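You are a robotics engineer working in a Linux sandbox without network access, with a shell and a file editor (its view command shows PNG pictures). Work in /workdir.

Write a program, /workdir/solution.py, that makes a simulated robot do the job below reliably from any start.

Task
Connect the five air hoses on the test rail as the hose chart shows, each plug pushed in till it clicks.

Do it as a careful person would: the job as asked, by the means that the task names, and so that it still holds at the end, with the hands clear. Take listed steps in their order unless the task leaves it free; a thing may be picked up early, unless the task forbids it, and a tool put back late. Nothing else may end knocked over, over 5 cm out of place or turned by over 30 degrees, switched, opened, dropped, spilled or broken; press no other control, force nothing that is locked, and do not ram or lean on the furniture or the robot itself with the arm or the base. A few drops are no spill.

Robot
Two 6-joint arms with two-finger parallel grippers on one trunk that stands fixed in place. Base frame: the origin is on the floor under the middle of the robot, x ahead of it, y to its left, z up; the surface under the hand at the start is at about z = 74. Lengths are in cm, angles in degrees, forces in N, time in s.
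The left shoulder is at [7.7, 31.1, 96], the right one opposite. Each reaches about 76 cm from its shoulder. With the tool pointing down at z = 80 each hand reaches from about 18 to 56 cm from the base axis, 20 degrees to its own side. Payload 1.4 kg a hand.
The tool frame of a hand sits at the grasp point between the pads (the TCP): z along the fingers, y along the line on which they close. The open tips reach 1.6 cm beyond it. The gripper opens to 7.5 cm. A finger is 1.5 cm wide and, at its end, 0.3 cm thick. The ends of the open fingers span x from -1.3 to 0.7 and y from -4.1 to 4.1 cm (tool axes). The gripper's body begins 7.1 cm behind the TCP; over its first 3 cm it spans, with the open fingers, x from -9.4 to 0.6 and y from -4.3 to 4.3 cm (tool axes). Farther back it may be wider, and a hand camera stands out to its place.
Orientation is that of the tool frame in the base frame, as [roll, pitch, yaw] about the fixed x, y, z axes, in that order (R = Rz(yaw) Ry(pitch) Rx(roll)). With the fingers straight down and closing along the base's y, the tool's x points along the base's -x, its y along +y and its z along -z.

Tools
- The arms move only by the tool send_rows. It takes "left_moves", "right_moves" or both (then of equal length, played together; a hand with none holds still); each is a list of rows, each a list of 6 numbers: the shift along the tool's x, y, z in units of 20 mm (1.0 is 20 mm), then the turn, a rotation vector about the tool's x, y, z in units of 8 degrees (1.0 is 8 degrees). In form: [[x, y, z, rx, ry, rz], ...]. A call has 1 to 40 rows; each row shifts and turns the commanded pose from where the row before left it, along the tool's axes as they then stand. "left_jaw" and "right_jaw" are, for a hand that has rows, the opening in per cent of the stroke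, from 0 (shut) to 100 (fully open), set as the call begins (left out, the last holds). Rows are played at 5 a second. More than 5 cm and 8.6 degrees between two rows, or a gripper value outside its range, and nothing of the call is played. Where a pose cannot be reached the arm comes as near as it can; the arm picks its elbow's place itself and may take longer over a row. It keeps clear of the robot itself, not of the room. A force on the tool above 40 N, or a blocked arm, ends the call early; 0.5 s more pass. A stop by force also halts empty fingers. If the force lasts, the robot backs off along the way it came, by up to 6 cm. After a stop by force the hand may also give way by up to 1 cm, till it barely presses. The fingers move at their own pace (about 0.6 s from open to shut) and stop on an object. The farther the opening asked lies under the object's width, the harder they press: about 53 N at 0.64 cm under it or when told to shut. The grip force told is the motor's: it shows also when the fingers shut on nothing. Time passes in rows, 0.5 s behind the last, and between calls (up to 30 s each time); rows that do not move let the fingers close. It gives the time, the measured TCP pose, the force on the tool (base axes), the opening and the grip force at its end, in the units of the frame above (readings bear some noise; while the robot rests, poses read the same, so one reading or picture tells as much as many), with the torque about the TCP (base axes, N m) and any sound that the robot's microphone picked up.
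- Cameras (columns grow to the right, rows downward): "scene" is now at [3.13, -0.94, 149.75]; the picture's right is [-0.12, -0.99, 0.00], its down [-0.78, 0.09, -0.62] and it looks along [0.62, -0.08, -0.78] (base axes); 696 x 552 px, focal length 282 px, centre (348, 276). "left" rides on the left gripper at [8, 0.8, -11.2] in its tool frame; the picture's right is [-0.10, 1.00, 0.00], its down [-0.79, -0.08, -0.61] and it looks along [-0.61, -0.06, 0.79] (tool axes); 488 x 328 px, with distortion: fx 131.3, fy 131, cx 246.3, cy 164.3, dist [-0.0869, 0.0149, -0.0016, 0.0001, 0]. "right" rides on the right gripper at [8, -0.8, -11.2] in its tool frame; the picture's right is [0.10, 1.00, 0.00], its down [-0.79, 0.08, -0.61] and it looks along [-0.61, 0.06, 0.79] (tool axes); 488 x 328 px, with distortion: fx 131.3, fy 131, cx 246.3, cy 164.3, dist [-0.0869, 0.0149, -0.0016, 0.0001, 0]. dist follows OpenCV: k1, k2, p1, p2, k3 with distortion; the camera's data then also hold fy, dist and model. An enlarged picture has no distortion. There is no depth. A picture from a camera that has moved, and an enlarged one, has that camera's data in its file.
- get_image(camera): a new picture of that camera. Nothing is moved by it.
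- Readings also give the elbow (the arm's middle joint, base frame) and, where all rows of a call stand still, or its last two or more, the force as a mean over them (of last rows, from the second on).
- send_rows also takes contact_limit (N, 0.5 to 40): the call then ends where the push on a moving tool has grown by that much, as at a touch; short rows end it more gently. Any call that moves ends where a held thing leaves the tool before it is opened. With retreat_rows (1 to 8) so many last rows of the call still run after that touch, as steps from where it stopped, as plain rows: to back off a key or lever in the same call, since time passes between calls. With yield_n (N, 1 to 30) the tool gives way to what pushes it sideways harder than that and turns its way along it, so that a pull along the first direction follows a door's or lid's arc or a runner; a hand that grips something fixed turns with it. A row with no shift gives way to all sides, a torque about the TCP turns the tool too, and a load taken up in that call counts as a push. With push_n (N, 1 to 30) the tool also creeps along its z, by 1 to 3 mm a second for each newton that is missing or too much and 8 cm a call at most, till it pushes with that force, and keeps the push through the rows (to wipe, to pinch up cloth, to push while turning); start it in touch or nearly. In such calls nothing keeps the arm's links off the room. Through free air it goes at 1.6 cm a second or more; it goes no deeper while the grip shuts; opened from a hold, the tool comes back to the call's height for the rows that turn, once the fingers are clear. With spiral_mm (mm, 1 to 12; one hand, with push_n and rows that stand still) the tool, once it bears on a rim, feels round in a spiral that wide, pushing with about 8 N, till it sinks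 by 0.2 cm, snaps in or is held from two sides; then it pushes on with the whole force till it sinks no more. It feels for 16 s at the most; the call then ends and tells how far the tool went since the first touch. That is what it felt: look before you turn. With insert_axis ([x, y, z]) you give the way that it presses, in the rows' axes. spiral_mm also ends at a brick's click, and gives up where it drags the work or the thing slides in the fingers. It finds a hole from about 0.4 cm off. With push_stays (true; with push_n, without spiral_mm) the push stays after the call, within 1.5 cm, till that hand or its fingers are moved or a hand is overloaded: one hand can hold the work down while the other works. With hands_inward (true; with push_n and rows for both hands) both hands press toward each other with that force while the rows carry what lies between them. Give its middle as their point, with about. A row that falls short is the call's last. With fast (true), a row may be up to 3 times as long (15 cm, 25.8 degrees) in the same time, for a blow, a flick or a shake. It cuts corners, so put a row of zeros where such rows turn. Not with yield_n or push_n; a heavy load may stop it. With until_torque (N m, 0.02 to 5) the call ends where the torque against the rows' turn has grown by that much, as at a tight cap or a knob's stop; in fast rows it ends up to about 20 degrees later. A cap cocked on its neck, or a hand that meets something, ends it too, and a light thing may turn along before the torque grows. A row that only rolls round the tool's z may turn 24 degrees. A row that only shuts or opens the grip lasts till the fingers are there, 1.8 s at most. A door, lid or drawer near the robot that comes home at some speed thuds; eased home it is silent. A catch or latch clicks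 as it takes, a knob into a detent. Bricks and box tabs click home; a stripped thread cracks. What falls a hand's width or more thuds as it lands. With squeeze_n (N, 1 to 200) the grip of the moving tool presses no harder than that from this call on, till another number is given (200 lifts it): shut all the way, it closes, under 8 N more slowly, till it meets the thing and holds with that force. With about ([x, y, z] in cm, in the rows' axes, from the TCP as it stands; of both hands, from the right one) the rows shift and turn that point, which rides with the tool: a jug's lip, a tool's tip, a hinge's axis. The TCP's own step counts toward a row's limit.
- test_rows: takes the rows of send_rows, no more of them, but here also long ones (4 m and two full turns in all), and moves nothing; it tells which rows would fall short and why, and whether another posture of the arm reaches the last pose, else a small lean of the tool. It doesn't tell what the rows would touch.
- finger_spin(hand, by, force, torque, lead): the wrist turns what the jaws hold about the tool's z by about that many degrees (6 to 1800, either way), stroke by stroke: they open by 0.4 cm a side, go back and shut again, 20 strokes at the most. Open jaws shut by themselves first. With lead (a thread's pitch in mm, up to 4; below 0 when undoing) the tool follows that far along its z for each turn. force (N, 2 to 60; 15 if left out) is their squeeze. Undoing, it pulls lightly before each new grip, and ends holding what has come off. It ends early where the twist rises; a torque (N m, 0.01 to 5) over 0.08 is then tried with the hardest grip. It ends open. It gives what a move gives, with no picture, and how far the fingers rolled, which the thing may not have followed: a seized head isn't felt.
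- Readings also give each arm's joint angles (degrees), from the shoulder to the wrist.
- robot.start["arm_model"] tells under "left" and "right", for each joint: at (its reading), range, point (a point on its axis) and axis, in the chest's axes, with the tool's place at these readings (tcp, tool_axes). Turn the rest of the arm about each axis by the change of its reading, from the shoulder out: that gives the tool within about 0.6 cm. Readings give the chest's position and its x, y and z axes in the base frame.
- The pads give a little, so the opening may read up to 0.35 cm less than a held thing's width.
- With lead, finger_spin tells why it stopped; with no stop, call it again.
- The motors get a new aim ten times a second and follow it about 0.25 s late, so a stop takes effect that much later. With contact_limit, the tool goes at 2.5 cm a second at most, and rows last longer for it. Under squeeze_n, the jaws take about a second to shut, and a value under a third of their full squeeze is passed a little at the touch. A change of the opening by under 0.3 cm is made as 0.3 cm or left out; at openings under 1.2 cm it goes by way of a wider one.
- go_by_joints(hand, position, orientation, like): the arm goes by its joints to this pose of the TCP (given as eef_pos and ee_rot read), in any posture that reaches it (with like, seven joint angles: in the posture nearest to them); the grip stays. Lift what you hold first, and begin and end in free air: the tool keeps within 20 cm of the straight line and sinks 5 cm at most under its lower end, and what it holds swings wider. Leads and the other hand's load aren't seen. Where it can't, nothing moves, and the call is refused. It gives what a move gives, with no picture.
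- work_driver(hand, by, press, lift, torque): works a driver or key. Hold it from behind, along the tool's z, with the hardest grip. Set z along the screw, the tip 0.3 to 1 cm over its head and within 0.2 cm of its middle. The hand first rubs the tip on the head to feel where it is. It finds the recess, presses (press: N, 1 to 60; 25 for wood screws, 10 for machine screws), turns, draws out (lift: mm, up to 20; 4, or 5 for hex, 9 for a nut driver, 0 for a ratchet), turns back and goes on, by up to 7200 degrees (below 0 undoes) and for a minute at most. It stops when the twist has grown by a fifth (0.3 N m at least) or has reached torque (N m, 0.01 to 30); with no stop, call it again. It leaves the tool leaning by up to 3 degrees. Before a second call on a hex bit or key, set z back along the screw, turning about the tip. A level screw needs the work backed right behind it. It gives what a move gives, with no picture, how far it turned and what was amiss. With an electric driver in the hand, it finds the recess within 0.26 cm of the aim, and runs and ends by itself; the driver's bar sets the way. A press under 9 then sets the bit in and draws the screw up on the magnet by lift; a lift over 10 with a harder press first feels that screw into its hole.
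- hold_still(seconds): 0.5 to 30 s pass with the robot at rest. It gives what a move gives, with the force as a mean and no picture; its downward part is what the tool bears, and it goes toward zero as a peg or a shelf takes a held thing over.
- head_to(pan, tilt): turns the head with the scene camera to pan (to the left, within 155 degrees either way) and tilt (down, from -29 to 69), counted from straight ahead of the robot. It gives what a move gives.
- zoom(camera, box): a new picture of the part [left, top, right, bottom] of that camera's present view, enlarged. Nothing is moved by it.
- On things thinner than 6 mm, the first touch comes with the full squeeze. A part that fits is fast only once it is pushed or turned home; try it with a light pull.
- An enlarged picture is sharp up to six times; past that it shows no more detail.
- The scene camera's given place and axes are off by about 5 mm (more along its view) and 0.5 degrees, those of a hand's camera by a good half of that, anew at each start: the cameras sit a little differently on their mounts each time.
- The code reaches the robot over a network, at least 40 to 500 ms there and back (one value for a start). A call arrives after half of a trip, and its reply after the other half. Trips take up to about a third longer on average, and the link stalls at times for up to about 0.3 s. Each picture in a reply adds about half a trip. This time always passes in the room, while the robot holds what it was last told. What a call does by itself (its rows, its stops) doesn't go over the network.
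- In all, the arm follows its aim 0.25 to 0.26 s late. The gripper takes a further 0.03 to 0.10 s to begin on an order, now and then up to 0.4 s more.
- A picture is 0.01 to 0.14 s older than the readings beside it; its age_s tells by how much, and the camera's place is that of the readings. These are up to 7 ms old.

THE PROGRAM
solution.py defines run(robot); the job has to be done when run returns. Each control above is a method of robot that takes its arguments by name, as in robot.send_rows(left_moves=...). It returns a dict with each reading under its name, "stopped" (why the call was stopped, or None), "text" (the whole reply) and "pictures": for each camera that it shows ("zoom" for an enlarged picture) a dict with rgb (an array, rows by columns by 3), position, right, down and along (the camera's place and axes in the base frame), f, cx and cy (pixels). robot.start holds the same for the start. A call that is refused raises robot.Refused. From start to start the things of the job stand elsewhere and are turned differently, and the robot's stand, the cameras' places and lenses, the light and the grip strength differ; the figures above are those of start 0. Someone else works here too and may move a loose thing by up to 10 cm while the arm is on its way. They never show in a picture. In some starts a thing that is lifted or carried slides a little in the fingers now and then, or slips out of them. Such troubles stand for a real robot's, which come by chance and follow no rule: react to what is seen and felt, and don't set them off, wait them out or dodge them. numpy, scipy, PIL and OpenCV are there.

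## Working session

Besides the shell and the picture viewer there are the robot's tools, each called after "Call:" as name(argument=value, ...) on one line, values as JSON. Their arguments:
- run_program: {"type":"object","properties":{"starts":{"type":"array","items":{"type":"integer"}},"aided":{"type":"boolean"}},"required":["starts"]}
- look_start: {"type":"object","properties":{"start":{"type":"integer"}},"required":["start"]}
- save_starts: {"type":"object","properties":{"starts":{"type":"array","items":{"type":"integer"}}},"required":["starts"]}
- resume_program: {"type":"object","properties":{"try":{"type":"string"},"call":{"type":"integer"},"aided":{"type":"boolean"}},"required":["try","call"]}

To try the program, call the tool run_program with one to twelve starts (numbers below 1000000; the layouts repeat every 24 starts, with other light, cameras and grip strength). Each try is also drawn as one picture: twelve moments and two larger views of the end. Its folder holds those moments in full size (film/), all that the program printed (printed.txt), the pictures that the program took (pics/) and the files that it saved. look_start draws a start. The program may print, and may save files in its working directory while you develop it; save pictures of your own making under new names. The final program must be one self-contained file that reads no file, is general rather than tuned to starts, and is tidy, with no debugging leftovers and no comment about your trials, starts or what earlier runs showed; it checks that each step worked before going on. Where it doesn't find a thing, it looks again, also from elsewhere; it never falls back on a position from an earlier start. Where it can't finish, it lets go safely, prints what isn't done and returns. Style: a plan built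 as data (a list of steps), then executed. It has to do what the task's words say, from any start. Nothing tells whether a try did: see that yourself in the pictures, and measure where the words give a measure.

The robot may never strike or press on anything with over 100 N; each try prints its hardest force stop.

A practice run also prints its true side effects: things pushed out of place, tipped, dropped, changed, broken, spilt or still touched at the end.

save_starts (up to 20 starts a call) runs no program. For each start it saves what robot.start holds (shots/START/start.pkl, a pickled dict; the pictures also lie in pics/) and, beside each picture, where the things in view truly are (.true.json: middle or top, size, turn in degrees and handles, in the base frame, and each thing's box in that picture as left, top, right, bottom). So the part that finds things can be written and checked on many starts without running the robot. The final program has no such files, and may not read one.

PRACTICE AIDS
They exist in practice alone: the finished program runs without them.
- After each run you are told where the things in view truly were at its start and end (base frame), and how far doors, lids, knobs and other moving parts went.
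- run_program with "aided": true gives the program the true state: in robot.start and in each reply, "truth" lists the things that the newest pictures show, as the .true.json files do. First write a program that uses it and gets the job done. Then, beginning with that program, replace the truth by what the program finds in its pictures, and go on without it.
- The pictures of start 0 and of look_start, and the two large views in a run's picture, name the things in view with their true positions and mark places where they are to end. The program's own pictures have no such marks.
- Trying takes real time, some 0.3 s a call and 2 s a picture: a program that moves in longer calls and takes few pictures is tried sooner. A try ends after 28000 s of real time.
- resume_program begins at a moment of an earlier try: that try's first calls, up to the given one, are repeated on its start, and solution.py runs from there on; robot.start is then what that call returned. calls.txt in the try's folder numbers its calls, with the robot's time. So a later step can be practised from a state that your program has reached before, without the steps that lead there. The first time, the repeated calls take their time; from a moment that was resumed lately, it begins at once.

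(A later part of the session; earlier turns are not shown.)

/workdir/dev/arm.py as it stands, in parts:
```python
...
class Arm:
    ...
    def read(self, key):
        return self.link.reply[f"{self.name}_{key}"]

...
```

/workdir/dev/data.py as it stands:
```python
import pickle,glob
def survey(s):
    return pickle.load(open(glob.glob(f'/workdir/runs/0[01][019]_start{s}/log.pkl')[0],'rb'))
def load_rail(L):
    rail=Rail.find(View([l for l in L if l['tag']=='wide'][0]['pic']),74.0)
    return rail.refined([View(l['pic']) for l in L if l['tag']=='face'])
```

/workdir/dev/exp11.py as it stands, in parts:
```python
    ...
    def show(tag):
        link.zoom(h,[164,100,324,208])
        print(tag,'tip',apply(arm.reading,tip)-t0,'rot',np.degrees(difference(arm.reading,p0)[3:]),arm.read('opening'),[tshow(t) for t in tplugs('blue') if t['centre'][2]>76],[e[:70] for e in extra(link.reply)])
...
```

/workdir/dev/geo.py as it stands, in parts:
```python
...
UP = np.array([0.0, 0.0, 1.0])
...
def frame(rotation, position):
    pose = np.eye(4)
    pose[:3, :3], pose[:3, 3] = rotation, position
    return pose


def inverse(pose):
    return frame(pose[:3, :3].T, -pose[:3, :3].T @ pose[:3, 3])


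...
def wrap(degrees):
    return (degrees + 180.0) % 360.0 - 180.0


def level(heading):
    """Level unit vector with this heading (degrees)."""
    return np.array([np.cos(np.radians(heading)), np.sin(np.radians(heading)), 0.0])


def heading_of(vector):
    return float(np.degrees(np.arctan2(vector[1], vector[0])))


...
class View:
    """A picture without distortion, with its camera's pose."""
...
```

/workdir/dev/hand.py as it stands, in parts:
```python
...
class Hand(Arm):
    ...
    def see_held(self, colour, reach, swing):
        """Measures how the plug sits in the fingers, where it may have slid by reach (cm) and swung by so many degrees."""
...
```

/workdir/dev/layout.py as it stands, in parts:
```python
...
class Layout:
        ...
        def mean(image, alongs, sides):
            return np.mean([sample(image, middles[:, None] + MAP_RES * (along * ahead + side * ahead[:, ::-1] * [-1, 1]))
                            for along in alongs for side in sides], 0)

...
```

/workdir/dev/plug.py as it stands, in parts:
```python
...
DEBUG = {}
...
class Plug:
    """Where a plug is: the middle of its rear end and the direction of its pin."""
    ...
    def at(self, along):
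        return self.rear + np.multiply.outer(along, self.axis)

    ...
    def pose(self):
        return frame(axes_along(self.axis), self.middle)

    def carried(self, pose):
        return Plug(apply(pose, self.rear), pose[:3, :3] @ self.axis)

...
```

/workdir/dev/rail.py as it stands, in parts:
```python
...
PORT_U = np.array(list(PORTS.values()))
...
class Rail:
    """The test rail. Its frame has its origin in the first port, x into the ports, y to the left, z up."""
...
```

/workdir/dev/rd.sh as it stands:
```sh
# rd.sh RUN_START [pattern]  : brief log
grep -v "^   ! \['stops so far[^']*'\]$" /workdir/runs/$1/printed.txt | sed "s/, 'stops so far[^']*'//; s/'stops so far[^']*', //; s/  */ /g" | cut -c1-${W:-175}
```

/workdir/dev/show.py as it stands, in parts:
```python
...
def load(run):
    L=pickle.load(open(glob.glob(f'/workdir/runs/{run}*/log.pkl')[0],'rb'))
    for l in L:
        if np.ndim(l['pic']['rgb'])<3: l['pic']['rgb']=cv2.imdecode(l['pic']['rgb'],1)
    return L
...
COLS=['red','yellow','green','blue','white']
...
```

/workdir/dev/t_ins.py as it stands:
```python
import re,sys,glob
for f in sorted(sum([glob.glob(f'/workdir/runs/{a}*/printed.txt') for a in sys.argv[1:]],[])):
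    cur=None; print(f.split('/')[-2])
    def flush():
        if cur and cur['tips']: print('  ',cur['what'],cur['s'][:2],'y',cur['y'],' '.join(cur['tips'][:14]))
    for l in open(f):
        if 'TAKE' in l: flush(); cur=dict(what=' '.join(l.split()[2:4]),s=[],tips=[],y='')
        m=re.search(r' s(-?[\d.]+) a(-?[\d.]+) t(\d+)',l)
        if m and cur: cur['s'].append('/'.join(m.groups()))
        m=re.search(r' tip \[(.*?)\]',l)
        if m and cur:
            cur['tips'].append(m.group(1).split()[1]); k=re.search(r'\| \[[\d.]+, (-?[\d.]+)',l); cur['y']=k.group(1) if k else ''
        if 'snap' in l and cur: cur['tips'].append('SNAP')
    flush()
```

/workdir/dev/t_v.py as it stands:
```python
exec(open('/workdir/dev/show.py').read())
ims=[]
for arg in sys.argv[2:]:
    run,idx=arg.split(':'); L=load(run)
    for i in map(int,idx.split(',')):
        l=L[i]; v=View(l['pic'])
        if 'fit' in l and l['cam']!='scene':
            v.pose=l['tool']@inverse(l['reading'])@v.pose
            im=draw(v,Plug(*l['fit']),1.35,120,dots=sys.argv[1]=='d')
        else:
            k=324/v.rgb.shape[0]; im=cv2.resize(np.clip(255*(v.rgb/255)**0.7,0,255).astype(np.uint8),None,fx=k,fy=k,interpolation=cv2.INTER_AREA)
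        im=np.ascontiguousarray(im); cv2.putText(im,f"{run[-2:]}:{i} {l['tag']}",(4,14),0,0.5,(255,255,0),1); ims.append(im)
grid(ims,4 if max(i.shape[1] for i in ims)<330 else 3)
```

View /workdir/pics/a.png

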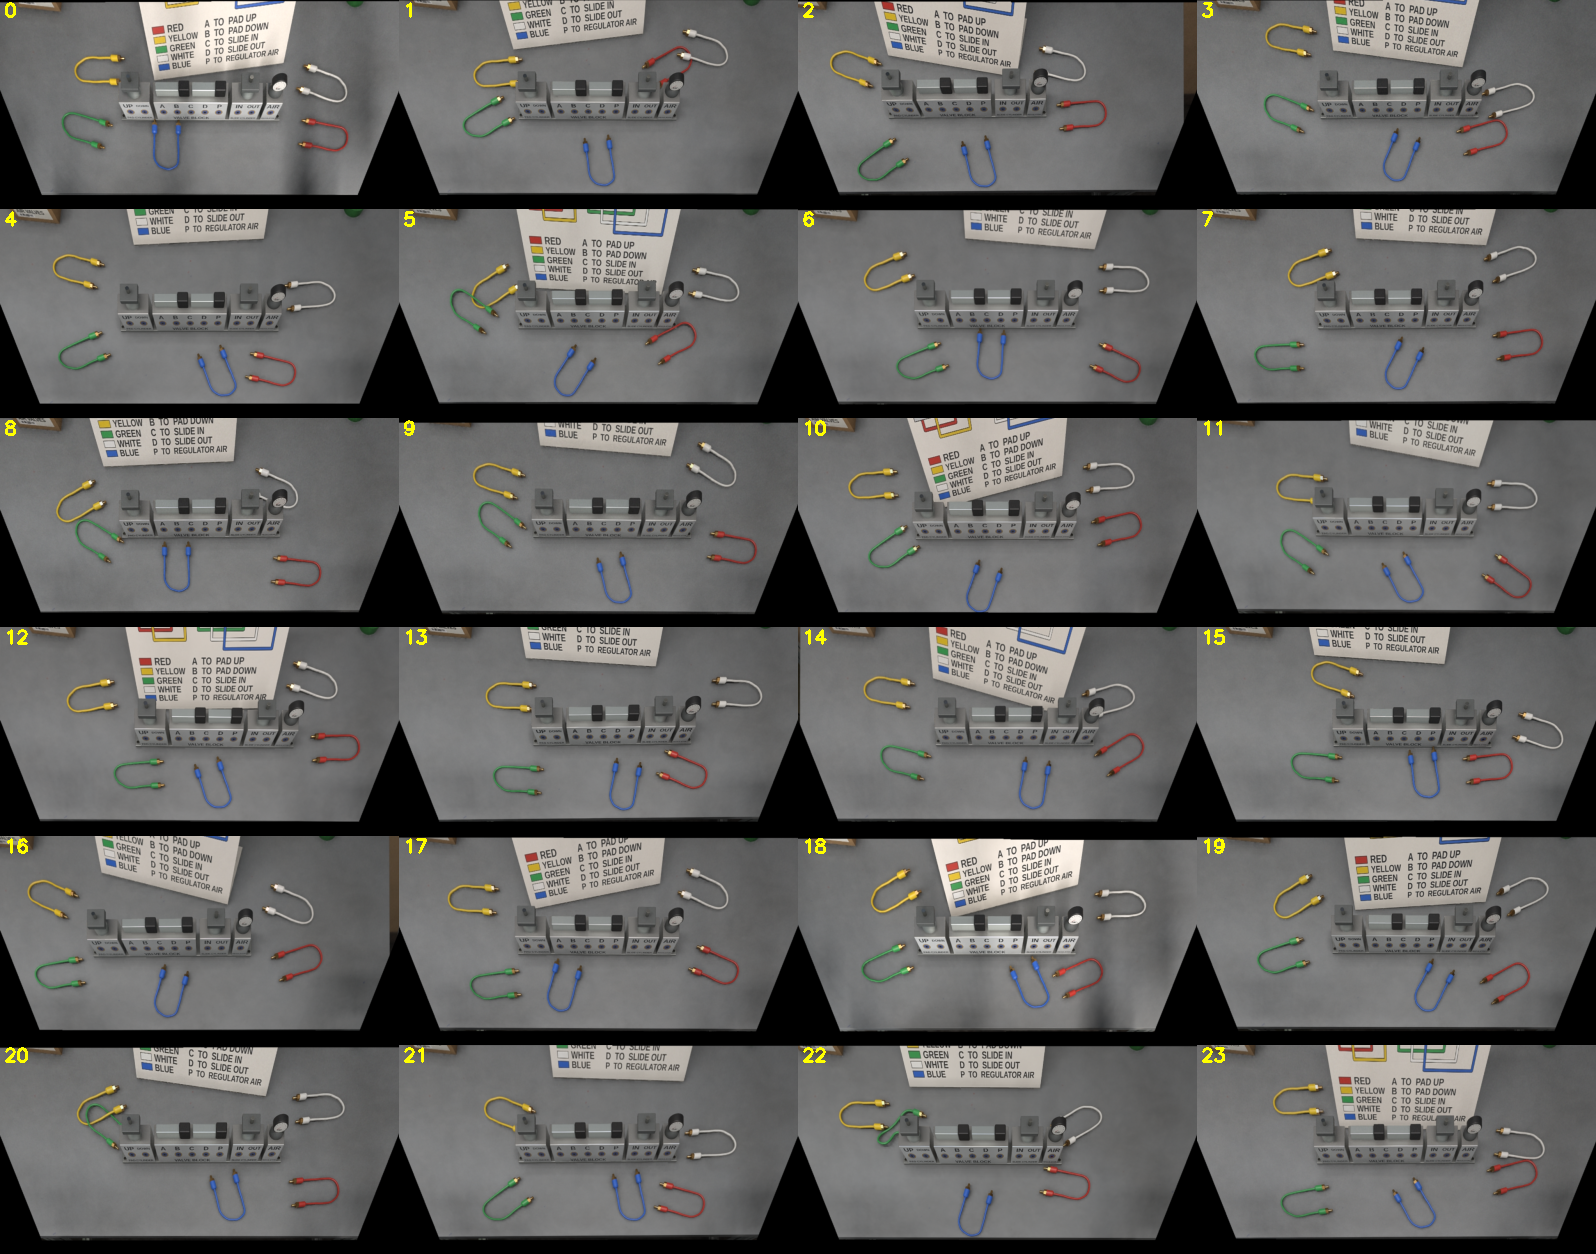

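```bash
cd /workdir; bash dev/rd.sh 030_start29 | sed -n '/FOUND yellow/,$p' | grep -v FOUND | tail -42 | cut -c1-150; python dev/t_v.py d 030_start29:193,194,195,196,198,200,204,210
```

```text
c467 TRANSFER to [51. 33. 75.8] hd 12 cost 1.0+0.0
c467 TAKE yellow left plug at [60.2 28.52 75.8 ] hd -60 tilt 40 open 3.6 | ['[68.3, 30.2, 74.8] -63 90', '[61.7, 26.4, 74.8] -64 90']
 [177] lying yellow q0.90 d[ 1.32 -0.25 -0.45] [61.3 25.96 74.62] -65 92 | [61.7, 26.4, 74.8] -64 90
 [178] lying yellow q0.88 d[-0.31 -0.01 0.17] [61.16 26.24 74.78] -65 91 | [61.7, 26.4, 74.8] -64 90
 [179] held q0.77 sc0.65 r27/27 d[-0.06 -0.03 0. ] s0.84 a1.01 t41 [60.37 26.31 78.38] -65 89 | [60.9, 26.4, 78.4] -64 89
c484 TAKE yellow left plug at [47.61 41.33 75.8 ] hd 30 tilt 40 open 3.6 | ['[49.3, 41.8, 74.8] 26 90', '[52.8, 33.5, 74.8] 20 90']
 [182] lying yellow q0.92 d[ 0.06 -0.17 -0.47] [49.02 41.88 74.61] 26 92 | [49.3, 41.8, 74.8] 26 90
 [183] lying yellow q0.83 d[-0.21 0.01 0.22] [48.82 41.79 74.83] 26 93 | [49.3, 41.8, 74.8] 26 90
 [184] held q0.83 sc0.52 r54/54 d[ 0.26 -0.19 -0.26] s0.34 a0.73 t43 [48.83 41.71 78.89] 25 86 | [49.1, 41.6, 79.2] 26 89
 [185] held q0.74 sc0.49 r30/30 d[-0.82 0.1 0.35] s1.18 a0.54 t40 [43.65 17.34 80.38] -0 93 | [45.0, 17.1, 80.4] 1 92
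 c499 tip [-0.03 2.65 2.06] hd -0.5 p 2.9 | [45.0, 17.1, 80.4] 1 92
 [187] held q0.81 sc0.73 r30/30 d[ 0.32 0.11 -0.08] s0.87 a0.59 t40 [45.95 17.18 78.68] 3 89 | [47.0, 17.1, 78.5] 2 90
 c502 tip [-0.09 0.33 0.03] hd 2.9 p -0.6 | [47.0, 17.1, 78.5] 2 90
 [189] held q0.80 sc0.75 r30/30 d[ 0.21 -0.12 -0.03] s0.66 a0.65 t40 [46.86 17.34 78.69] -0 91 | [47.6, 17.1, 78.5] -1 91
 c506 tip [-0.03 -0.53 0.06] hd -0.6 p 0.8 | [47.6, 17.1, 78.5] -1 91
 ! ['heard: snap']
c514 TAKE yellow left plug at [39.13 4.48 75.8 ] hd -52 tilt 40 open 3.6 | ['[48.1, 17.1, 78.5] 0 91', '[40.7, 3.2, 75.0] -45 81']
 [193] lying yellow q0.94 d[-0.01 -0.36 0.18] [39.82 3.21 75.13] -43 83 | [40.7, 3.2, 75.0] -45 81
 [194] lying yellow q0.81 d[-0.14 0.03 0.13] [39.74 3.31 75.28] -44 83 | [40.7, 3.2, 75.0] -45 81
 [195] held q0.83 sc0.53 r51/42 d[ 0.31 -0.56 -0.95] s0.66 a0.98 t55 [38.99 3.47 79.11] -47 74 | [39.8, 3.5, 79.1] -48 81
 [196] held q0.76 sc0.46 r51/33 d[-0.16 0.16 -0.05] s0.82 a1.02 t56 [44.68 7.29 80.2 ] 3 90 | [45.3, 7.1, 80.1] 5 97
 c527 tip [-0.14 1.48 1.41] hd 2.8 p 0.2 | [45.3, 7.1, 80.1] 6 97
plug_second ['yellow', 'B']: the plug has slid in the fingers
c534 TAKE yellow left plug at [38.76 4.48 75.8 ] hd -52 tilt 40 open 3.6 | ['[48.1, 17.1, 78.5] 0 90', '[40.4, 3.0, 75.0] -51 81']
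 [200] lying yellow q0.92 d[ 0.33 -0.29 0.03] [39.64 2.92 74.97] -50 83 | [40.4, 3.0, 75.0] -51 81
 [201] lying yellow q0.79 d[-0.12 0.18 0.07] [39.71 3.12 75.06] -50 83 | [40.4, 3.0, 75.0] -51 81
 [202] held q0.86 sc0.58 r51/39 d[ 0. -0.58 -0.74] s0.86 a0.54 t53 [39. 3.23 79.44] -53 76 | [39.6, 3.2, 79.5] -53 80
 [203] held q0.76 sc0.54 r51/30 d[-0.09 -0. 0.04] s0.94 a0.50 t53 [44.57 7.27 80.11] 0 90 | [45.0, 7.3, 80.1] 5 93
 c547 tip [-0.05 1.74 1.44] hd -0.1 p -0.2 | [45.0, 7.3, 80.1] 5 93
 c550 tip [ 0.03 0.78 -0.04] hd -0.7 p 0.3 | [46.0, 7.2, 78.6] 5 94
 c554 tip [ 0.09 -0.07 -0.12] hd -0.7 p -0.5 | [46.9, 7.2, 78.5] 5 93
 [209] held q0.78 sc0.58 r54/0 d[-0.11 -0.18 -0.01] s1.06 a0.56 t53 [44.71 7.06 80.19] -0 90 | [45.3, 7.1, 80.2] 6 94
 c558 tip [0.22 1.61 1.55] hd -0.6 p 0.1 | [45.3, 7.1, 80.2] 6 94
 c561 tip [ 0.01 0.72 -0.27] hd -0.3 p -0.2 | [46.1, 7.3, 78.4] 7 93
 c565 tip [-0.05 -0.03 -0.33] hd -0.7 p -0.5 | [46.8, 7.4, 78.3] 7 93
 [215] held q0.73 sc0.61 r54/54 d[ 0.07 -0.06 -0.06] s0.90 a0.57 t53 [44.72 7.24 80.03] -1 90 | [45.2, 7.4, 80.0] 8 94
 c569 tip [-0.03 1.54 1.36] hd -0.8 p -0.3 | [45.2, 7.4, 80.0] 8 94
plug_second ['yellow', 'B']: the plug has slid in the fingers
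RESULT ++++++++---+- 1473.2
```

View /workdir/pics/a.png

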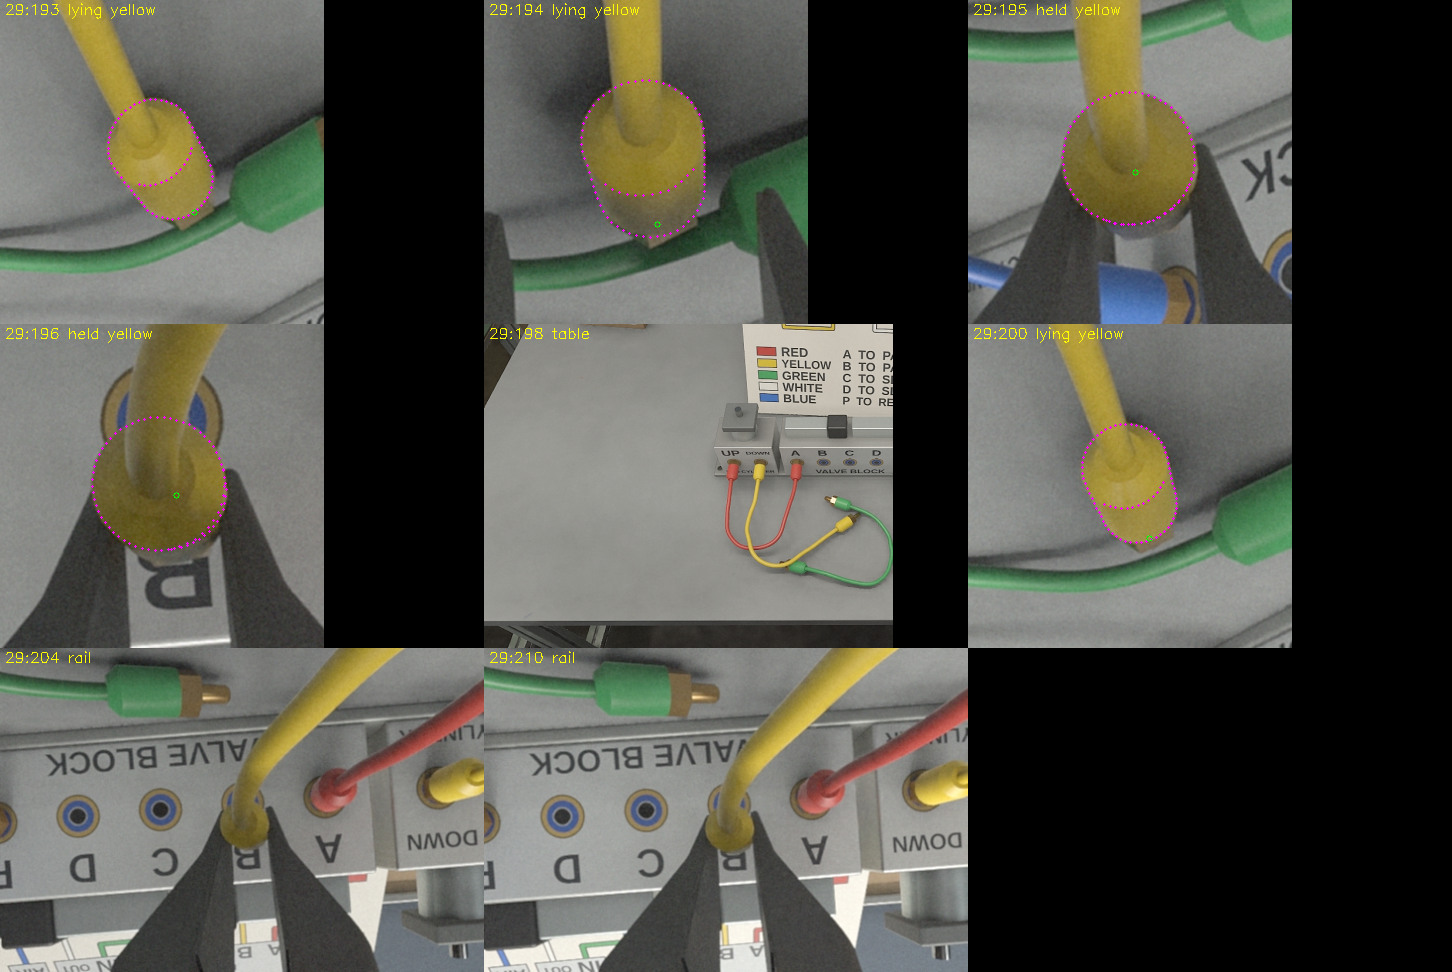

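```bash
cd /workdir/dev; python - <<'E'
exec(open('show.py').read())
L=load('030_start29')
for t in L[7]['truth']: 
    if 'plug' not in t['name']: print(t)
E
```

```text
{'name': 'red air hose', 'centre': [46.1, -26.7, 74.8], 'corners': [[45.9, -31.5, 74.5], [50.3, -28.8, 75.2], [46.2, -19.0, 74.8], [39.8, -23.2, 74.8]], 'top_z': 75.2}
{'name': 'yellow air hose', 'centre': [60.5, 35.6, 74.5], 'corners': [[60.6, 28.2, 74.8], [67.1, 32.2, 74.8], [60.0, 40.3, 74.3], [56.1, 37.7, 74.3]], 'top_z': 74.8}
{'name': 'green air hose', 'centre': [56.4, 42.6, 74.7], 'corners': [[55.4, 35.4, 75.0], [61.2, 44.5, 74.9], [57.2, 47.1, 74.5], [49.7, 39.4, 74.8]], 'top_z': 75.0}
{'name': 'white air hose', 'centre': [62.2, -40.5, 74.5], 'corners': [[63.9, -44.5, 74.3], [67.1, -34.8, 74.8], [59.6, -33.5, 74.8], [58.6, -44.2, 74.3]], 'top_z': 74.8}
{'name': 'blue air hose', 'centre': [32.5, 9.6, 74.5], 'corners': [[35.7, 3.0, 74.8], [40.0, 9.3, 74.8], [30.7, 13.7, 74.3], [27.6, 8.9, 74.3]], 'top_z': 74.8}
```

```bash
cd /workdir/dev; cat > t_held.py <<'E'
# replays the held-plug measurements of logged runs; errors of the tip and axis against the truth, in the rail's frame
exec(open('/workdir/dev/show.py').read())
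def pitch(p): return np.degrees(np.arcsin(p.axis[2]))
verbose='-v' in sys.argv; only=[a for a in sys.argv[1:] if a in COLS]
ALL={}
for run in [a for a in sys.argv[1:] if a[0].isdigit()]:
  L=load(run); rail=Rail([l['rail'] for l in L if 'rail' in l][0])
  ys=[t['centre'][1] for t in L[-1]['truth']+L[-2]['truth']+L[-3]['truth'] if t['name'].endswith('plug') and abs(t['centre'][0]-48.1)<0.15 and abs(t['centre'][2]-78.5)<0.15]
  y0=np.median([y+PORT_U[np.argmin(abs(rail.pose[1,3]-y-PORT_U))] for y in ys]); true=Rail(frame(np.eye(3),[49.2,y0,78.45]))
  class H(Hand):
    def __init__(s): pass
    def look(s,*a):
        v=View(l['pic']); v.pose=inverse(l['reading'])@v.pose; return v
  h=H(); fresh=True
  for i,l in enumerate(L):
    if l['tag'].startswith('lying'): fresh=True
    if not l['tag'].startswith('held'): continue
    col=l['tag'].split()[1]
    if only and col not in only: continue
    if fresh: h.held=Plug(*l['guess']).carried(inverse(l['tool'])); h.rolls=np.zeros(20); h.sightings=0; fresh=False
    ok=True
    try: h.see_held(col,l['reach'],2.0 if l['reach']<0.4 else 4.5)
    except Trouble: ok=False
    tool=L[i+1].get('after') if i+1<len(L) else None
    ts=[t for t in l['truth'] or [] if t['name']==col+' plug']
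    if tool is None or not ts: continue
    w=h.held.carried(true.pose@inverse(rail.pose)@tool)
    t=min(ts,key=lambda t:np.linalg.norm(t['centre']-w.at(2.15)))
    a=level(t['yaw']+90)*np.sin(np.radians(t['tilt']))-UP*np.cos(np.radians(t['tilt'])); a*=np.sign(a[0])
    e=np.r_[w.tip-(t['centre']+2.15*a),wrap(w.heading-heading_of(a)),pitch(w)-np.degrees(np.arcsin(a[2]))]
    ALL.setdefault((col,run[-2:]),[]).append(e)
    if verbose: print(run,i,col,ok,l['reach'],e,f"{DEBUG.get('score',0):.2f}")
for k in sorted(ALL):
    E=np.array(ALL[k]); print(k,len(E),'med',np.median(E,0),'sd',E.std(0))
E=np.vstack(list(ALL.values())); print('tip within .15:',np.mean(np.hypot(E[:,1],E[:,2])<0.15).round(2),'.25:',np.mean(np.hypot(E[:,1],E[:,2])<0.25).round(2),'angle within 3:',np.mean(np.hypot(E[:,3],E[:,4])<3).round(2), 'depth within .3', np.mean(abs(E[:,0])<0.3).round(2))
E
time python t_held.py 030_start3 030_start24 030_start25 030_start29
```

```text
('blue', '24') 17 med [-0.27 -0.1   0.08 -1.5   0.88] sd [0.19 0.08 0.05 0.78 0.57]
('blue', '25') 7 med [ 0.18  0.06 -0.07  0.27  0.66] sd [0.05 0.03 0.06 0.43 0.2 ]
('blue', '29') 9 med [ 0.16  0.03 -0.04  0.08  0.26] sd [0.04 0.03 0.02 0.4  0.35]
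('blue', 't3') 7 med [ 0.09  0.01 -0.   -0.35  1.37] sd [0.04 0.05 0.02 0.33 0.32]
('green', '25') 10 med [ 0.21  0.02 -0.03 -0.22  1.  ] sd [0.03 0.03 0.02 0.31 0.19]
('green', '29') 34 med [ 0.21  0.02 -0.04  0.31  0.44] sd [0.04 0.03 0.04 0.41 0.32]
('green', 't3') 6 med [ 0.15  0.03 -0.06 -0.36  0.9 ] sd [0.03 0.04 0.03 0.29 0.49]
('red', '24') 42 med [ 0.16 -0.02 -0.06 -0.16 -0.74] sd [0.06 0.03 0.04 0.35 0.39]
('red', '25') 6 med [ 0.44 -0.08  0.09 -0.48  2.24] sd [0.1  0.07 0.18 0.36 1.8 ]
('red', '29') 10 med [ 0.26 -0.01 -0.06 -0.13  0.45] sd [0.04 0.03 0.02 0.61 0.38]
('red', 't3') 8 med [ 0.38 -0.02 -0.08 -0.28 -0.1 ] sd [0.07 0.04 0.03 0.33 0.41]
('white', '24') 1 med [ 0.15 -0.19 -1.38  9.57 -6.65] sd [0. 0. 0. 0. 0.]
('white', '25') 1 med [-0.75 -0.08  2.08 -0.12  8.53] sd [0. 0. 0. 0. 0.]
('white', '29') 4 med [ 0.02  0.02 -0.01  0.13 -0.8 ] sd [0.04 0.36 0.77 1.   1.71]
('white', 't3') 11 med [0.24 0.2  0.58 5.01 5.84] sd [0.26 0.25 0.3  4.16 8.84]
('yellow', '25') 13 med [ 0.14  0.04 -0.04 -0.13  0.49] sd [0.05 0.06 0.03 0.62 0.41]
('yellow', '29') 11 med [ 0.26 -0.34 -0.32 -5.68 -3.46] sd [0.29 0.22 0.16 3.1  2.07]
tip within .15: 0.81 .25: 0.87 angle within 3: 0.87 depth within .3 0.82
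real	0m36.811s
user	0m36.542s
sys	0m0.416s
```

```bash
cd /workdir/dev; python t_held.py -v white 030_start3 030_start24 030_start25 030_start29 | cut -c1-100; cd ..; python dev/t_v.py d 030_start3:70,71,73,75,79,85 030_start29:84,85,86,88,90,92
```

```text
030_start3 71 white True 1.2 [ 0.74 -0.09  0.53 -1.39 15.  ] 0.39
030_start3 73 white True 0.3 [ 0.66 -0.17  0.76 -1.24 17.78] 0.64
030_start3 75 white True 0.3 [ 0.09  0.2   0.92  4.84 10.39] 0.61
030_start3 77 white True 0.3 [ 0.05  0.21  0.31  5.83 -5.09] 0.36
030_start3 79 white True 0.3 [0.16 0.17 0.6  4.38 2.65] 0.27
030_start3 81 white True 1.2 [ 0.24  0.42  0.01  8.98 -8.27] 0.49
030_start3 83 white True 0.3 [0.32 0.2  0.65 6.   5.84] 0.25
030_start3 85 white True 0.3 [  0.08   0.67  -0.15  11.86 -10.73] 0.17
030_start3 88 white True 0.3 [0.23 0.43 0.58 6.75 8.64] 0.20
030_start3 90 white True 0.3 [0.68 0.15 0.34 5.01 5.02] 0.35
030_start3 92 white True 0.3 [ 0.67 -0.18  0.63 -1.73  9.84] 0.65
030_start24 167 white True 1.2 [ 0.15 -0.19 -1.38  9.57 -6.65] 0.04
030_start25 66 white True 1.2 [-0.75 -0.08  2.08 -0.12  8.53] 0.33
030_start29 75 white True 1.2 [ 0.02  0.01 -0.09  0.24 -1.43] 0.61
030_start29 77 white True 0.3 [ 0.02  0.01 -0.02 -0.28 -0.17] 0.62
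030_start29 79 white True 0.3 [0.05 0.02 0.01 0.02 0.4 ] 0.77
030_start29 86 white True 1.2 [-0.05  0.85  1.75  2.26 -4.05] 0.11
('white', '24') 1 med [ 0.15 -0.19 -1.38  9.57 -6.65] sd [0. 0. 0. 0. 0.]
('white', '25') 1 med [-0.75 -0.08  2.08 -0.12  8.53] sd [0. 0. 0. 0. 0.]
('white', '29') 4 med [ 0.02  0.02 -0.01  0.13 -0.8 ] sd [0.04 0.36 0.77 1.   1.71]
('white', 't3') 11 med [0.24 0.2  0.58 5.01 5.84] sd [0.26 0.25 0.3  4.16 8.84]
tip within .15: 0.18 .25: 0.18 angle within 3: 0.18 depth within .3 0.65
```

View /workdir/pics/a.png

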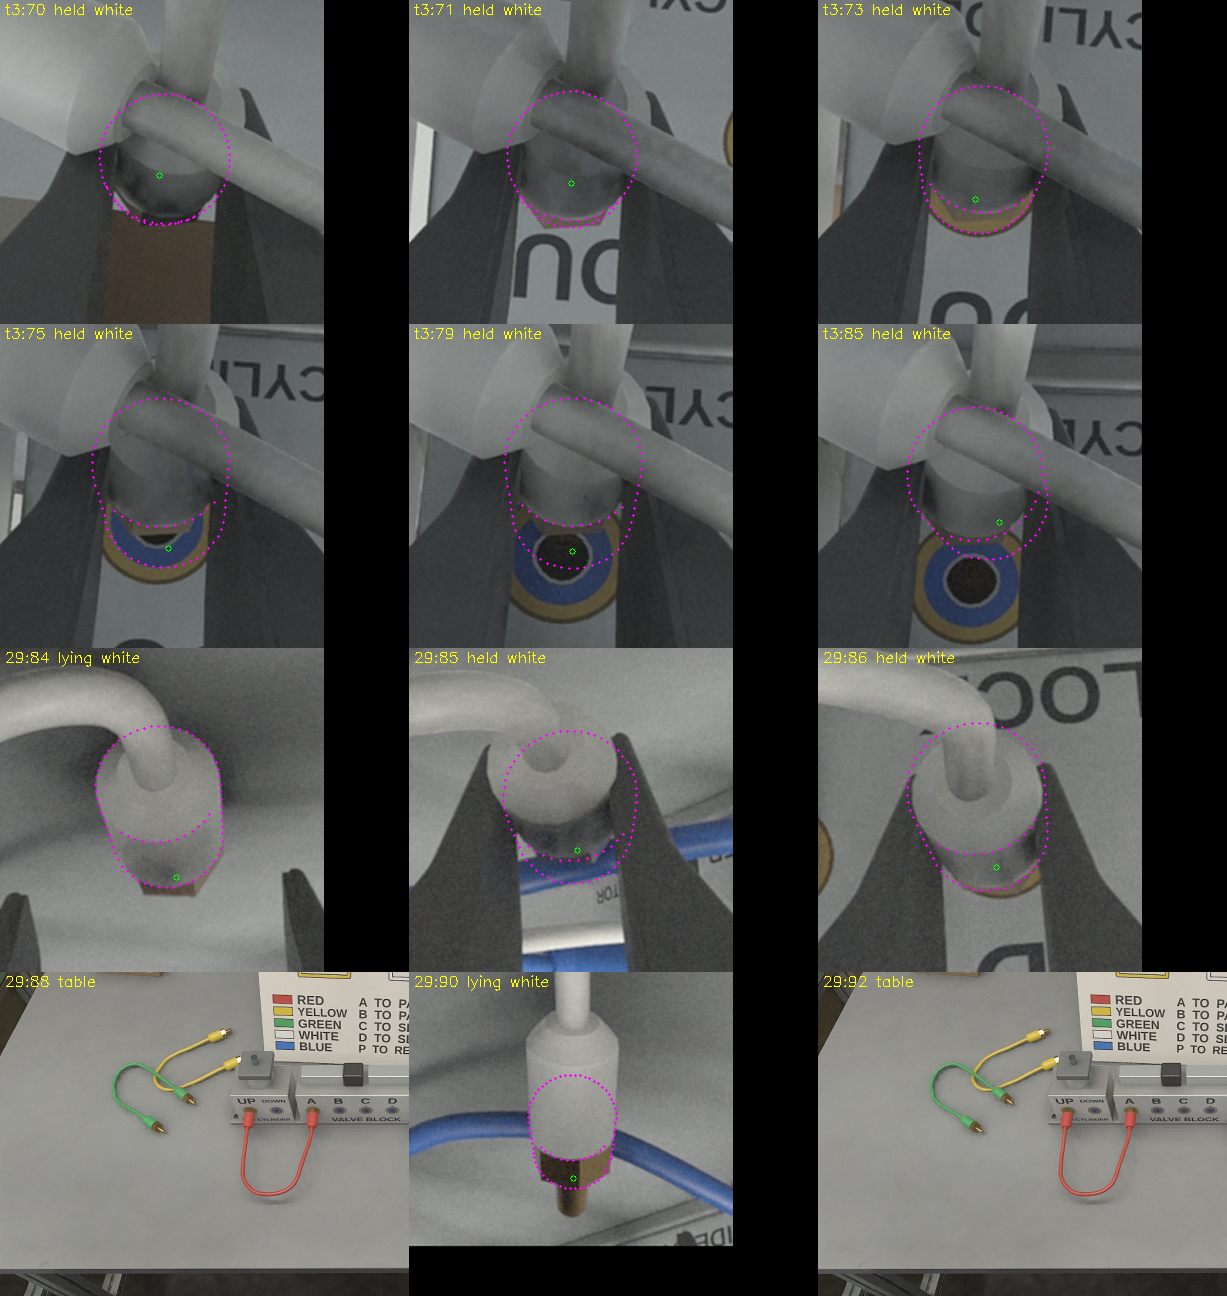

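```bash
cd /workdir; bash dev/rd.sh 030_start29 | sed -n '/FOUND green/,/FOUND yellow/p' | grep -v FOUND | head -48 | cut -c1-170
```

```text
c259 TRANSFER to [37.5 48. 75.74] hd 93 cost 1.9+1.3
c259 TAKE green left hose at [58.29 47.39 75.74] hd -15 tilt 40 open 3.6 | ['[54.1, 33.7, 74.9] -128 87', '[48.5, 37.6, 74.8] -124 90']
 opening 0.48 z -0.4 [-4.6, -2.7, 2.0]
c272 TRANSFER to [37.5 40.5 75.83] hd -54 cost 1.9+1.2
c272 TAKE green left hose at [38.51 47.23 75.83] hd 90 tilt 30 open 3.6 | ['[25.3, 47.3, 75.2] 28 99', '[28.7, 39.9, 75.3] 11 102']
 opening 0.48 z -0.3 [-0.9, -0.8, 6.5]
c285 TRANSFER to [37.5 42. 75.87] hd 82 cost 1.7+1.5
c285 TAKE green left hose at [35.92 43.02 75.87] hd -38 tilt 15 open 3.6 | ['[26.4, 34.8, 74.9] 177 90', '[25.6, 41.7, 74.9] -161 83']
 opening 0.52 z -0.4 [-3.3, 0.2, 6.6]
c298 TRANSFER to [37.5 48. 75.87] hd 89 cost 1.6+0.4
c298 TAKE green left hose at [36.68 46.18 75.87] hd -31 tilt 15 open 3.6 | ['[27.6, 36.7, 75.0] 63 96', '[30.9, 34.0, 75.3] 26 102']
 opening 0.48 z -0.4 [-1.4, -1.4, 6.7]
plug_first ['green', 'IN', 19.0]: the plug does not come to lie within reach
c313 TRANSFER to [30. 1.5 75.87] hd -69 cost 1.3+0.7
c313 TAKE green left hose at [37.19 46.25 75.87] hd 27 tilt 15 open 3.6 | ['[25.3, 44.3, 74.8] 176 69', '[27.1, 55.7, 74.9] 178 86']
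 opening 0.48 z -0.4 [-2.6, -1.6, 6.3]
c326 TAKE green right plug at [42.02 5.07 75.8 ] hd 68 tilt 40 open 3.6 | ['[33.7, 13.1, 75.0] 62 74', '[43.0, 6.4, 74.9] 65 86']
 [104] lying green q0.82 d[0.83 1.08 0.12] [41.91 7.58 75.14] 66 88 | [43.0, 6.4, 74.9] 65 86
 [105] lying green q0.86 d[0. 0.04 0.05] [41.87 7.6 75.18] 66 87 | [43.0, 6.4, 74.9] 65 86
 [106] held q0.77 sc0.69 r48/48 d[-0.13 -0.3 -0.14] s1.29 a0.95 t43 [41.3 6.57 78.68] 66 86 | [42.3, 5.5, 78.3] 65 85
 [107] held q0.77 sc0.50 r48/48 d[-0. 0.06 0.06] s1.29 a0.91 t43 [ 44.62 -11.06 79.76] 1 90 | [45.1, -11.3, 79.5] 1 89
 c341 tip [-0.13 1.75 1.02] hd 1.2 p -0.2 | [45.1, -11.3, 79.5] 1 89
 c344 tip [-0.04 0.82 -0.07] hd -0.3 p -0.3 | [46.1, -11.3, 78.5] -1 90
 [111] held q0.77 sc0.66 r48/51 d[-0.06 0.17 -0.02] s1.39 a1.00 t42 [ 46.69 -11.02 78.68] 0 91 | [47.2, -11.3, 78.5] 0 90
 c348 tip [-0.02 -0.36 0.03] hd -0.2 p 0.5 | [47.2, -11.3, 78.5] 0 90
 c351 tip [-0.01 -0.34 0.03] hd 0.2 p -1.6 | [47.2, -11.3, 78.6] 0 88
 c354 tip [-0.01 -0.34 0.03] hd 0.6 p -1.9 | [47.2, -11.3, 78.6] 0 88
 c357 tip [-0.01 -0.35 0.03] hd 0.5 p -1.9 | [47.2, -11.3, 78.6] 0 88
 [119] held q0.77 sc0.51 r51/54 d[0.13 0.02 0.01] s1.30 a0.95 t44 [ 44.89 -11.21 80.16] 0 90 | [45.4, -11.4, 80.0] -1 90
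 c362 tip [0.11 1.42 1.46] hd -0.2 p -0.1 | [45.4, -11.4, 80.0] -1 90
 c365 tip [ 0.06 0.42 -0.03] hd -0.3 p 0.3 | [46.4, -11.4, 78.5] 0 90
 c368 tip [-0.15 0.69 -0.1 ] hd 0.3 p 0.3 | [46.2, -11.2, 78.4] 0 90
 c371 tip [ 0.07 0.61 -0.15] hd -0.1 p 0.2 | [46.2, -11.4, 78.3] 0 90
 c375 tip [ 0.07 -0.42 0.07] hd -0.8 p 0.3 | [47.2, -11.3, 78.5] -1 90
 c378 tip [-0.02 -0.36 0.02] hd 0.3 p -1.0 | [47.2, -11.3, 78.5] 0 88
 c381 tip [-0.02 -0.37 0.01] hd 0.4 p -0.9 | [47.2, -11.3, 78.5] 0 89
 c384 tip [-0.03 -0.33 -0.01] hd 0.4 p -1.4 | [47.2, -11.3, 78.5] 0 88
 [135] held q0.74 sc0.48 r54/54 d[0.05 0.02 0. ] s1.30 a1.00 t43 [ 44.85 -11. 80.11] 1 90 | [45.4, -11.3, 80.0] 0 90
 c389 tip [-0.02 1.4 1.48] hd 0.2 p 0.5 | [45.4, -11.3, 80.0] 0 90
 c392 tip [0.01 0.78 0.1 ] hd -0.1 p -0.4 | [46.1, -11.3, 78.6] -1 89
 c396 tip [-0.01 -0.32 0.01] hd -0.2 p 0.2 | [47.2, -11.3, 78.5] 0 90
 c399 tip [-0.02 -0.37 0.02] hd 0.3 p -1.1 | [47.2, -11.3, 78.6] 0 88
 c402 tip [-0.02 -0.37 0.02] hd 0.4 p -0.7 | [47.2, -11.3, 78.5] 0 89
 c405 tip [ 0.03 -0.34 0.01] hd 0.1 p -1.3 | [47.2, -11.3, 78.5] 0 89
 [147] held q0.71 sc0.50 r54/54 d[0.05 0.17 0.05] s1.31 a0.99 t43 [ 44.71 -11.13 80.03] 1 91 | [45.2, -11.4, 79.9] 0 90
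 c410 tip [0.02 1.58 1.39] hd 0.7 p 0.7 | [45.2, -11.4, 79.9] 0 90
 c413 tip [0.07 0.71 0.08] hd -0.0 p -0.7 | [46.1, -11.4, 78.6] -1 89
 c416 tip [0.33 0.72 0.04] hd -0.6 p 0.4 | [46.1, -11.6, 78.5] 0 90
```

```bash
cd /workdir; ls runs/030_start29/film; python dev/t_v.py n 030_start29:108,112,114 030_start3:105,107,109; grep -n "c34[4-9]\|c35" runs/030_start29/printed.txt | head -3; sed -n 345,352p runs/030_start29/calls.txt; python - <<'E'
exec(open('/workdir/dev/show.py').read())
L=load('030_start29')
for i in (110,112,114,116,118): 
    r=L[i]['r']; print(i,r['right_eef_pos'],r['right_ee_rot'],r['right_contact_force'],r['right_opening'],r['right_joint angles'])
L=load('030_start3')
for i in (107,109): 
    r=L[i]['r']; print(i,r['right_eef_pos'],r['right_ee_rot'],r['right_contact_force'],r['right_opening'],r['right_joint angles'])
E
```

```text
00_0s.png
01_36s.png
02_95s.png
03_145s.png
04_217s.png
05_324s.png
06_516s.png
07_715s.png
08_894s.png
09_1054s.png
10_1298s.png
11_1474s.png
10: c35 tip [0.1  1.89 1.09] hd -0.0 p -0.7 | [45.0, -21.4, 79.6] 0 89
114: c344 tip [-0.04  0.82 -0.07] hd -0.3 p -0.3 | [46.1, -11.3, 78.5] -1 90
116: c348 tip [-0.02 -0.36  0.03] hd -0.2 p 0.5 | [47.2, -11.3, 78.5] 0 90
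345 886.6 s send_rows
346 893.5 s send_rows
347 893.7 s zoom
348 894.0 s zoom
349 902.2 s send_rows
350 902.4 s zoom
351 902.8 s zoom
352 911.0 s send_rows
110 [46.31, -11.39, 79.05] [-178.9, 42.0, -178.3] [-3.4, -2.9, -0.9] 1.48 [29.9, 31.1, 0.0, 119.4, -8.5, 109.5, 21.9]
112 [47.52, -11.51, 79.18] [-179.0, 42.3, -178.1] [-0.7, -1.6, -1.7] 1.44 [28.9, 32.4, 0.0, 117.1, -8.2, 108.7, 20.8]
114 [47.66, -11.53, 79.26] [-178.5, 40.8, -177.2] [-0.3, 0.7, 0.6] 1.44 [28.5, 32.7, 0.0, 115.4, -5.3, 107.8, 20.2]
116 [47.66, -11.55, 79.25] [-178.8, 40.9, -177.4] [-2.2, -1.1, 2.3] 1.44 [28.4, 32.6, 0.0, 115.7, -5.7, 107.7, 20.2]
118 [47.66, -11.55, 79.25] [-178.5, 41.1, -177.2] [-4.6, -1.7, 3.4] 1.44 [28.5, 32.6, 0.0, 115.8, -6.0, 108.0, 20.2]
107 [44.77, -11.38, 79.19] [-179.8, 38.0, 178.3] [1.6, 0.7, -0.2] 1.54 [30.5, 29.8, 0.0, 118.6, -1.8, 109.4, 26.5]
109 [45.85, -11.33, 79.23] [179.8, 37.9, 178.4] [0.0, 0.2, 0.2] 1.54 [29.6, 31.2, 0.0, 116.1, -1.1, 108.4, 25.5]
```

View /workdir/pics/a.png

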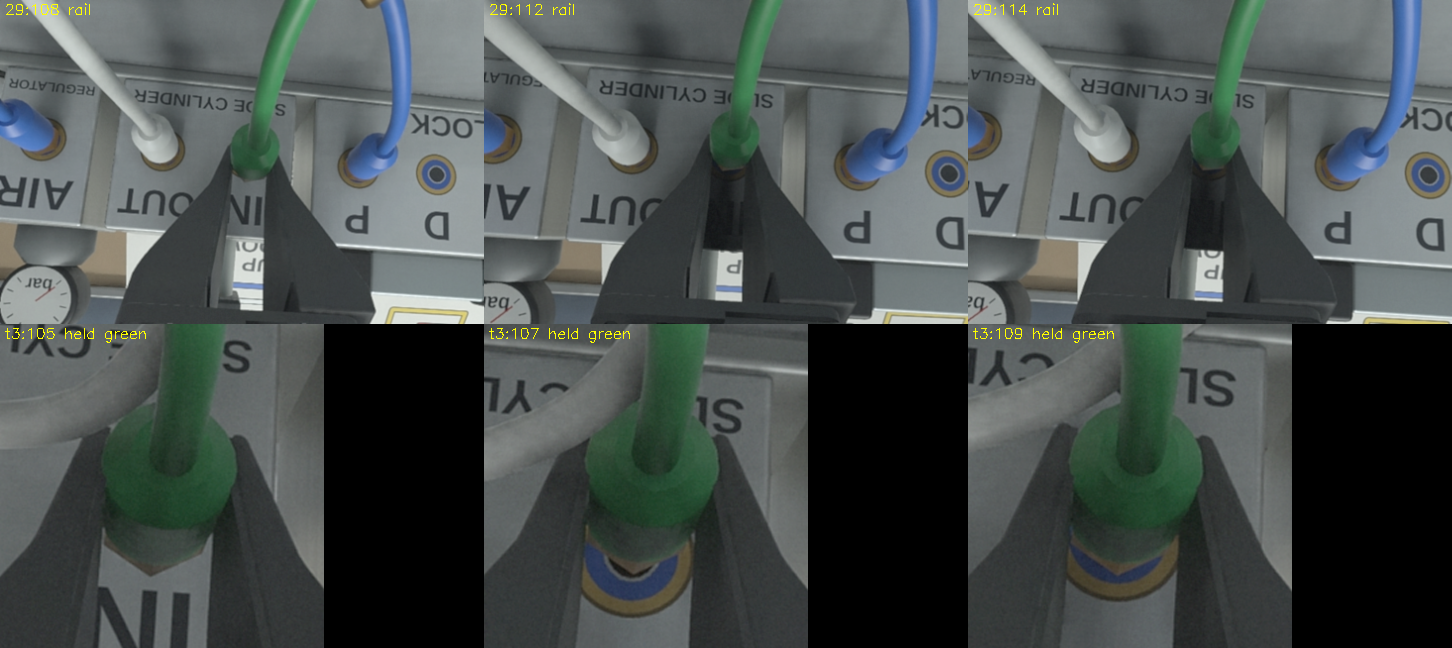

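```bash
cd /workdir/dev; python t_ins.py 030 | grep -v "hose\b" | cut -c1-170; cd ..; bash dev/rd.sh 030_start24 | sed -n '/^c196/,/^c260/p' | grep tip | head -12 | cut -c1-120
```

```text
030_start24
   blue right ['1.19/1.07/41', '1.08/1.07/41'] y -21.4 1.85 0.93 0.68 0.57 1.39 0.81 0.51 0.58 1.59 0.62 0.49 1.42 0.89 -0.35
   blue right ['0.39/1.24/39', '0.52/1.19/39'] y -5.5 1.92 0.84 -0.6 SNAP
   red left ['0.69/1.20/41', '0.56/1.22/41'] y 21.3 2.44 0.76 0.81 0.61 -0.25 1.46 0.8 0.52 0.5 0.79 -0.3 SNAP
   red left ['1.37/1.16/42', '1.37/1.20/42'] y 11.5 1.65 0.54 0.69 -0.26 -1.04 -1.03 -1.02 1.53 0.6 -0.61 -1.01 -0.99 -0.98 1.89
   white right ['0.22/1.07/43', '-0.31/2.18/54'] y -15.7 1.4
030_start25
   blue right ['1.30/0.98/40', '1.36/0.99/40'] y -21.3 1.7 0.69 -0.32 SNAP
   blue right ['0.83/1.14/39', '0.90/1.04/40'] y -5.5 1.77 0.42 0.87 -0.38 SNAP
   red left ['0.52/0.72/39', '0.81/0.67/40'] y 21.3 1.67 0.73 -0.33 SNAP
   red left ['0.54/0.18/51', '0.43/0.13/51'] y 11.2 1.41 0.62 -0.65 SNAP
   white right ['0.85/0.51/48', '1.99/-1.27/52'] y -15.6 2.84
   green right ['0.51/1.07/39', '0.54/1.04/39'] y -11.3 1.83 0.75 0.65 -0.55 SNAP
   green right ['0.30/1.19/39', '0.47/1.07/39'] y 2.9 1.92 0.79 0.64 0.77 0.83 -0.66 SNAP
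   yellow left ['0.55/0.63/39', '0.68/0.59/40'] y 17.1 1.95 0.56 0.03 1.71 0.63 0.71 0.1 1.33 0.82 -0.39 SNAP
   yellow left ['0.33/0.81/39', '0.41/0.75/40'] y 7.1 1.69 0.73 -0.58 SNAP
030_start29
   blue right ['0.64/0.94/40', '0.67/0.95/40'] y -21.3 1.89 0.85 -0.37 -1.05 -1.07 SNAP
   blue right ['0.51/1.06/40', '0.65/1.02/40'] y -5.5 2.01 0.69 0.69 -0.47 SNAP
   red left ['0.63/0.75/40', '0.72/0.71/40'] y 21.3 1.83 0.84 0.74 -0.46 SNAP
   red left ['0.75/0.84/40', '0.83/0.80/40'] y 11.3 1.84 0.65 0.64 0.7 0.71 -0.51 SNAP
   white right ['0.62/0.99/40', '0.68/0.95/40'] y -15.5 1.83 0.63 -0.5 SNAP
   white left ['0.90/0.29/42', '1.53/0.57/39'] y -1.4 2.47
   green right ['1.29/0.95/43', '1.29/0.91/43'] y -11.3 1.75 0.82 -0.36 -0.34 -0.34 -0.35 1.42 0.42 0.69 0.61 -0.42 -0.36 -0.37 -0.33
   yellow left ['0.34/0.73/43', '1.18/0.54/40'] y 17.1 2.65 0.33 -0.53 SNAP
   yellow left ['0.66/0.98/55', '0.82/1.02/56'] y 7.1 1.48
   yellow left ['0.86/0.54/53', '0.94/0.50/53'] y 7.4 1.74 0.78 -0.07 1.61 0.72 -0.03 1.54
030_start3
   blue right ['0.62/0.90/39', '0.73/0.83/39'] y -21.3 1.94 0.48 -0.46 SNAP
   blue right ['0.47/1.00/38', '0.72/0.90/38'] y -5.5 1.96 0.52 0.63 -0.32 SNAP
   red left ['0.62/0.86/40', '0.50/0.88/40'] y 21.3 1.95 0.64 -0.35 SNAP
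   red left ['0.64/1.00/41', '0.63/1.00/41'] y 11.3 1.73 0.5 0.78 0.74 -0.39 SNAP
   white right ['0.50/0.45/52', '0.59/0.51/49'] y -15.3 2.07 0.53 1.41 0.81 0.09 1.42 0.54 1.05 0.46 0.19 -0.7 SNAP
   green right ['0.92/0.96/39', '1.04/0.84/39'] y -11.3 1.79 0.76 -0.35 SNAP
   green right ['0.66/1.03/39', '0.87/0.92/39'] y 2.9 2.02 0.51 -0.39 SNAP
 c209 tip [0.08 1.65 1.28] hd -0.9 p -0.3 | [45.2, 11.2, 79.7] -1 91
 c212 tip [0.03 0.54 0.29] hd 0.2 p 0.8 | [46.3, 11.2, 78.7] 1 92
 c215 tip [ 0.03 0.69 -0.08] hd -0.6 p -0.0 | [46.1, 11.3, 78.4] 0 91
 c219 tip [ 0. -0.26 -0.01] hd 0.1 p -0.1 | [47.1, 11.3, 78.5] 0 91
 c222 tip [ 0.02 -1.04 -0.03] hd -0.3 p 0.6 | [47.9, 11.3, 78.5] 0 91
 c225 tip [-0. -1.03 -0.04] hd 0.0 p -0.4 | [47.9, 11.3, 78.5] 0 90
 c228 tip [-0. -1.02 -0.02] hd -0.0 p -0.1 | [47.9, 11.3, 78.5] 0 90
 c233 tip [0.13 1.53 1.53] hd 0.2 p -0.4 | [45.3, 11.2, 80.0] 0 91
 c236 tip [ 0.09 0.6 -0.19] hd -0.4 p 0.5 | [46.2, 11.2, 78.3] 0 91
 c240 tip [ 0. -0.61 0. ] hd -0.1 p 0.6 | [47.5, 11.3, 78.5] 0 91
 c243 tip [ 0.04 -1.01 -0.03] hd -0.3 p 0.8 | [47.9, 11.3, 78.5] 0 91
 c246 tip [-0. -0.99 -0.03] hd 0.1 p -0.0 | [47.9, 11.3, 78.5] 0 91
```

```bash
cd /workdir; python dev/t_v.py n 030_start29:111,113,112 030_start3:110 030_start25:14,13 030_start24:91,93,92
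```

```text
(no output)
```

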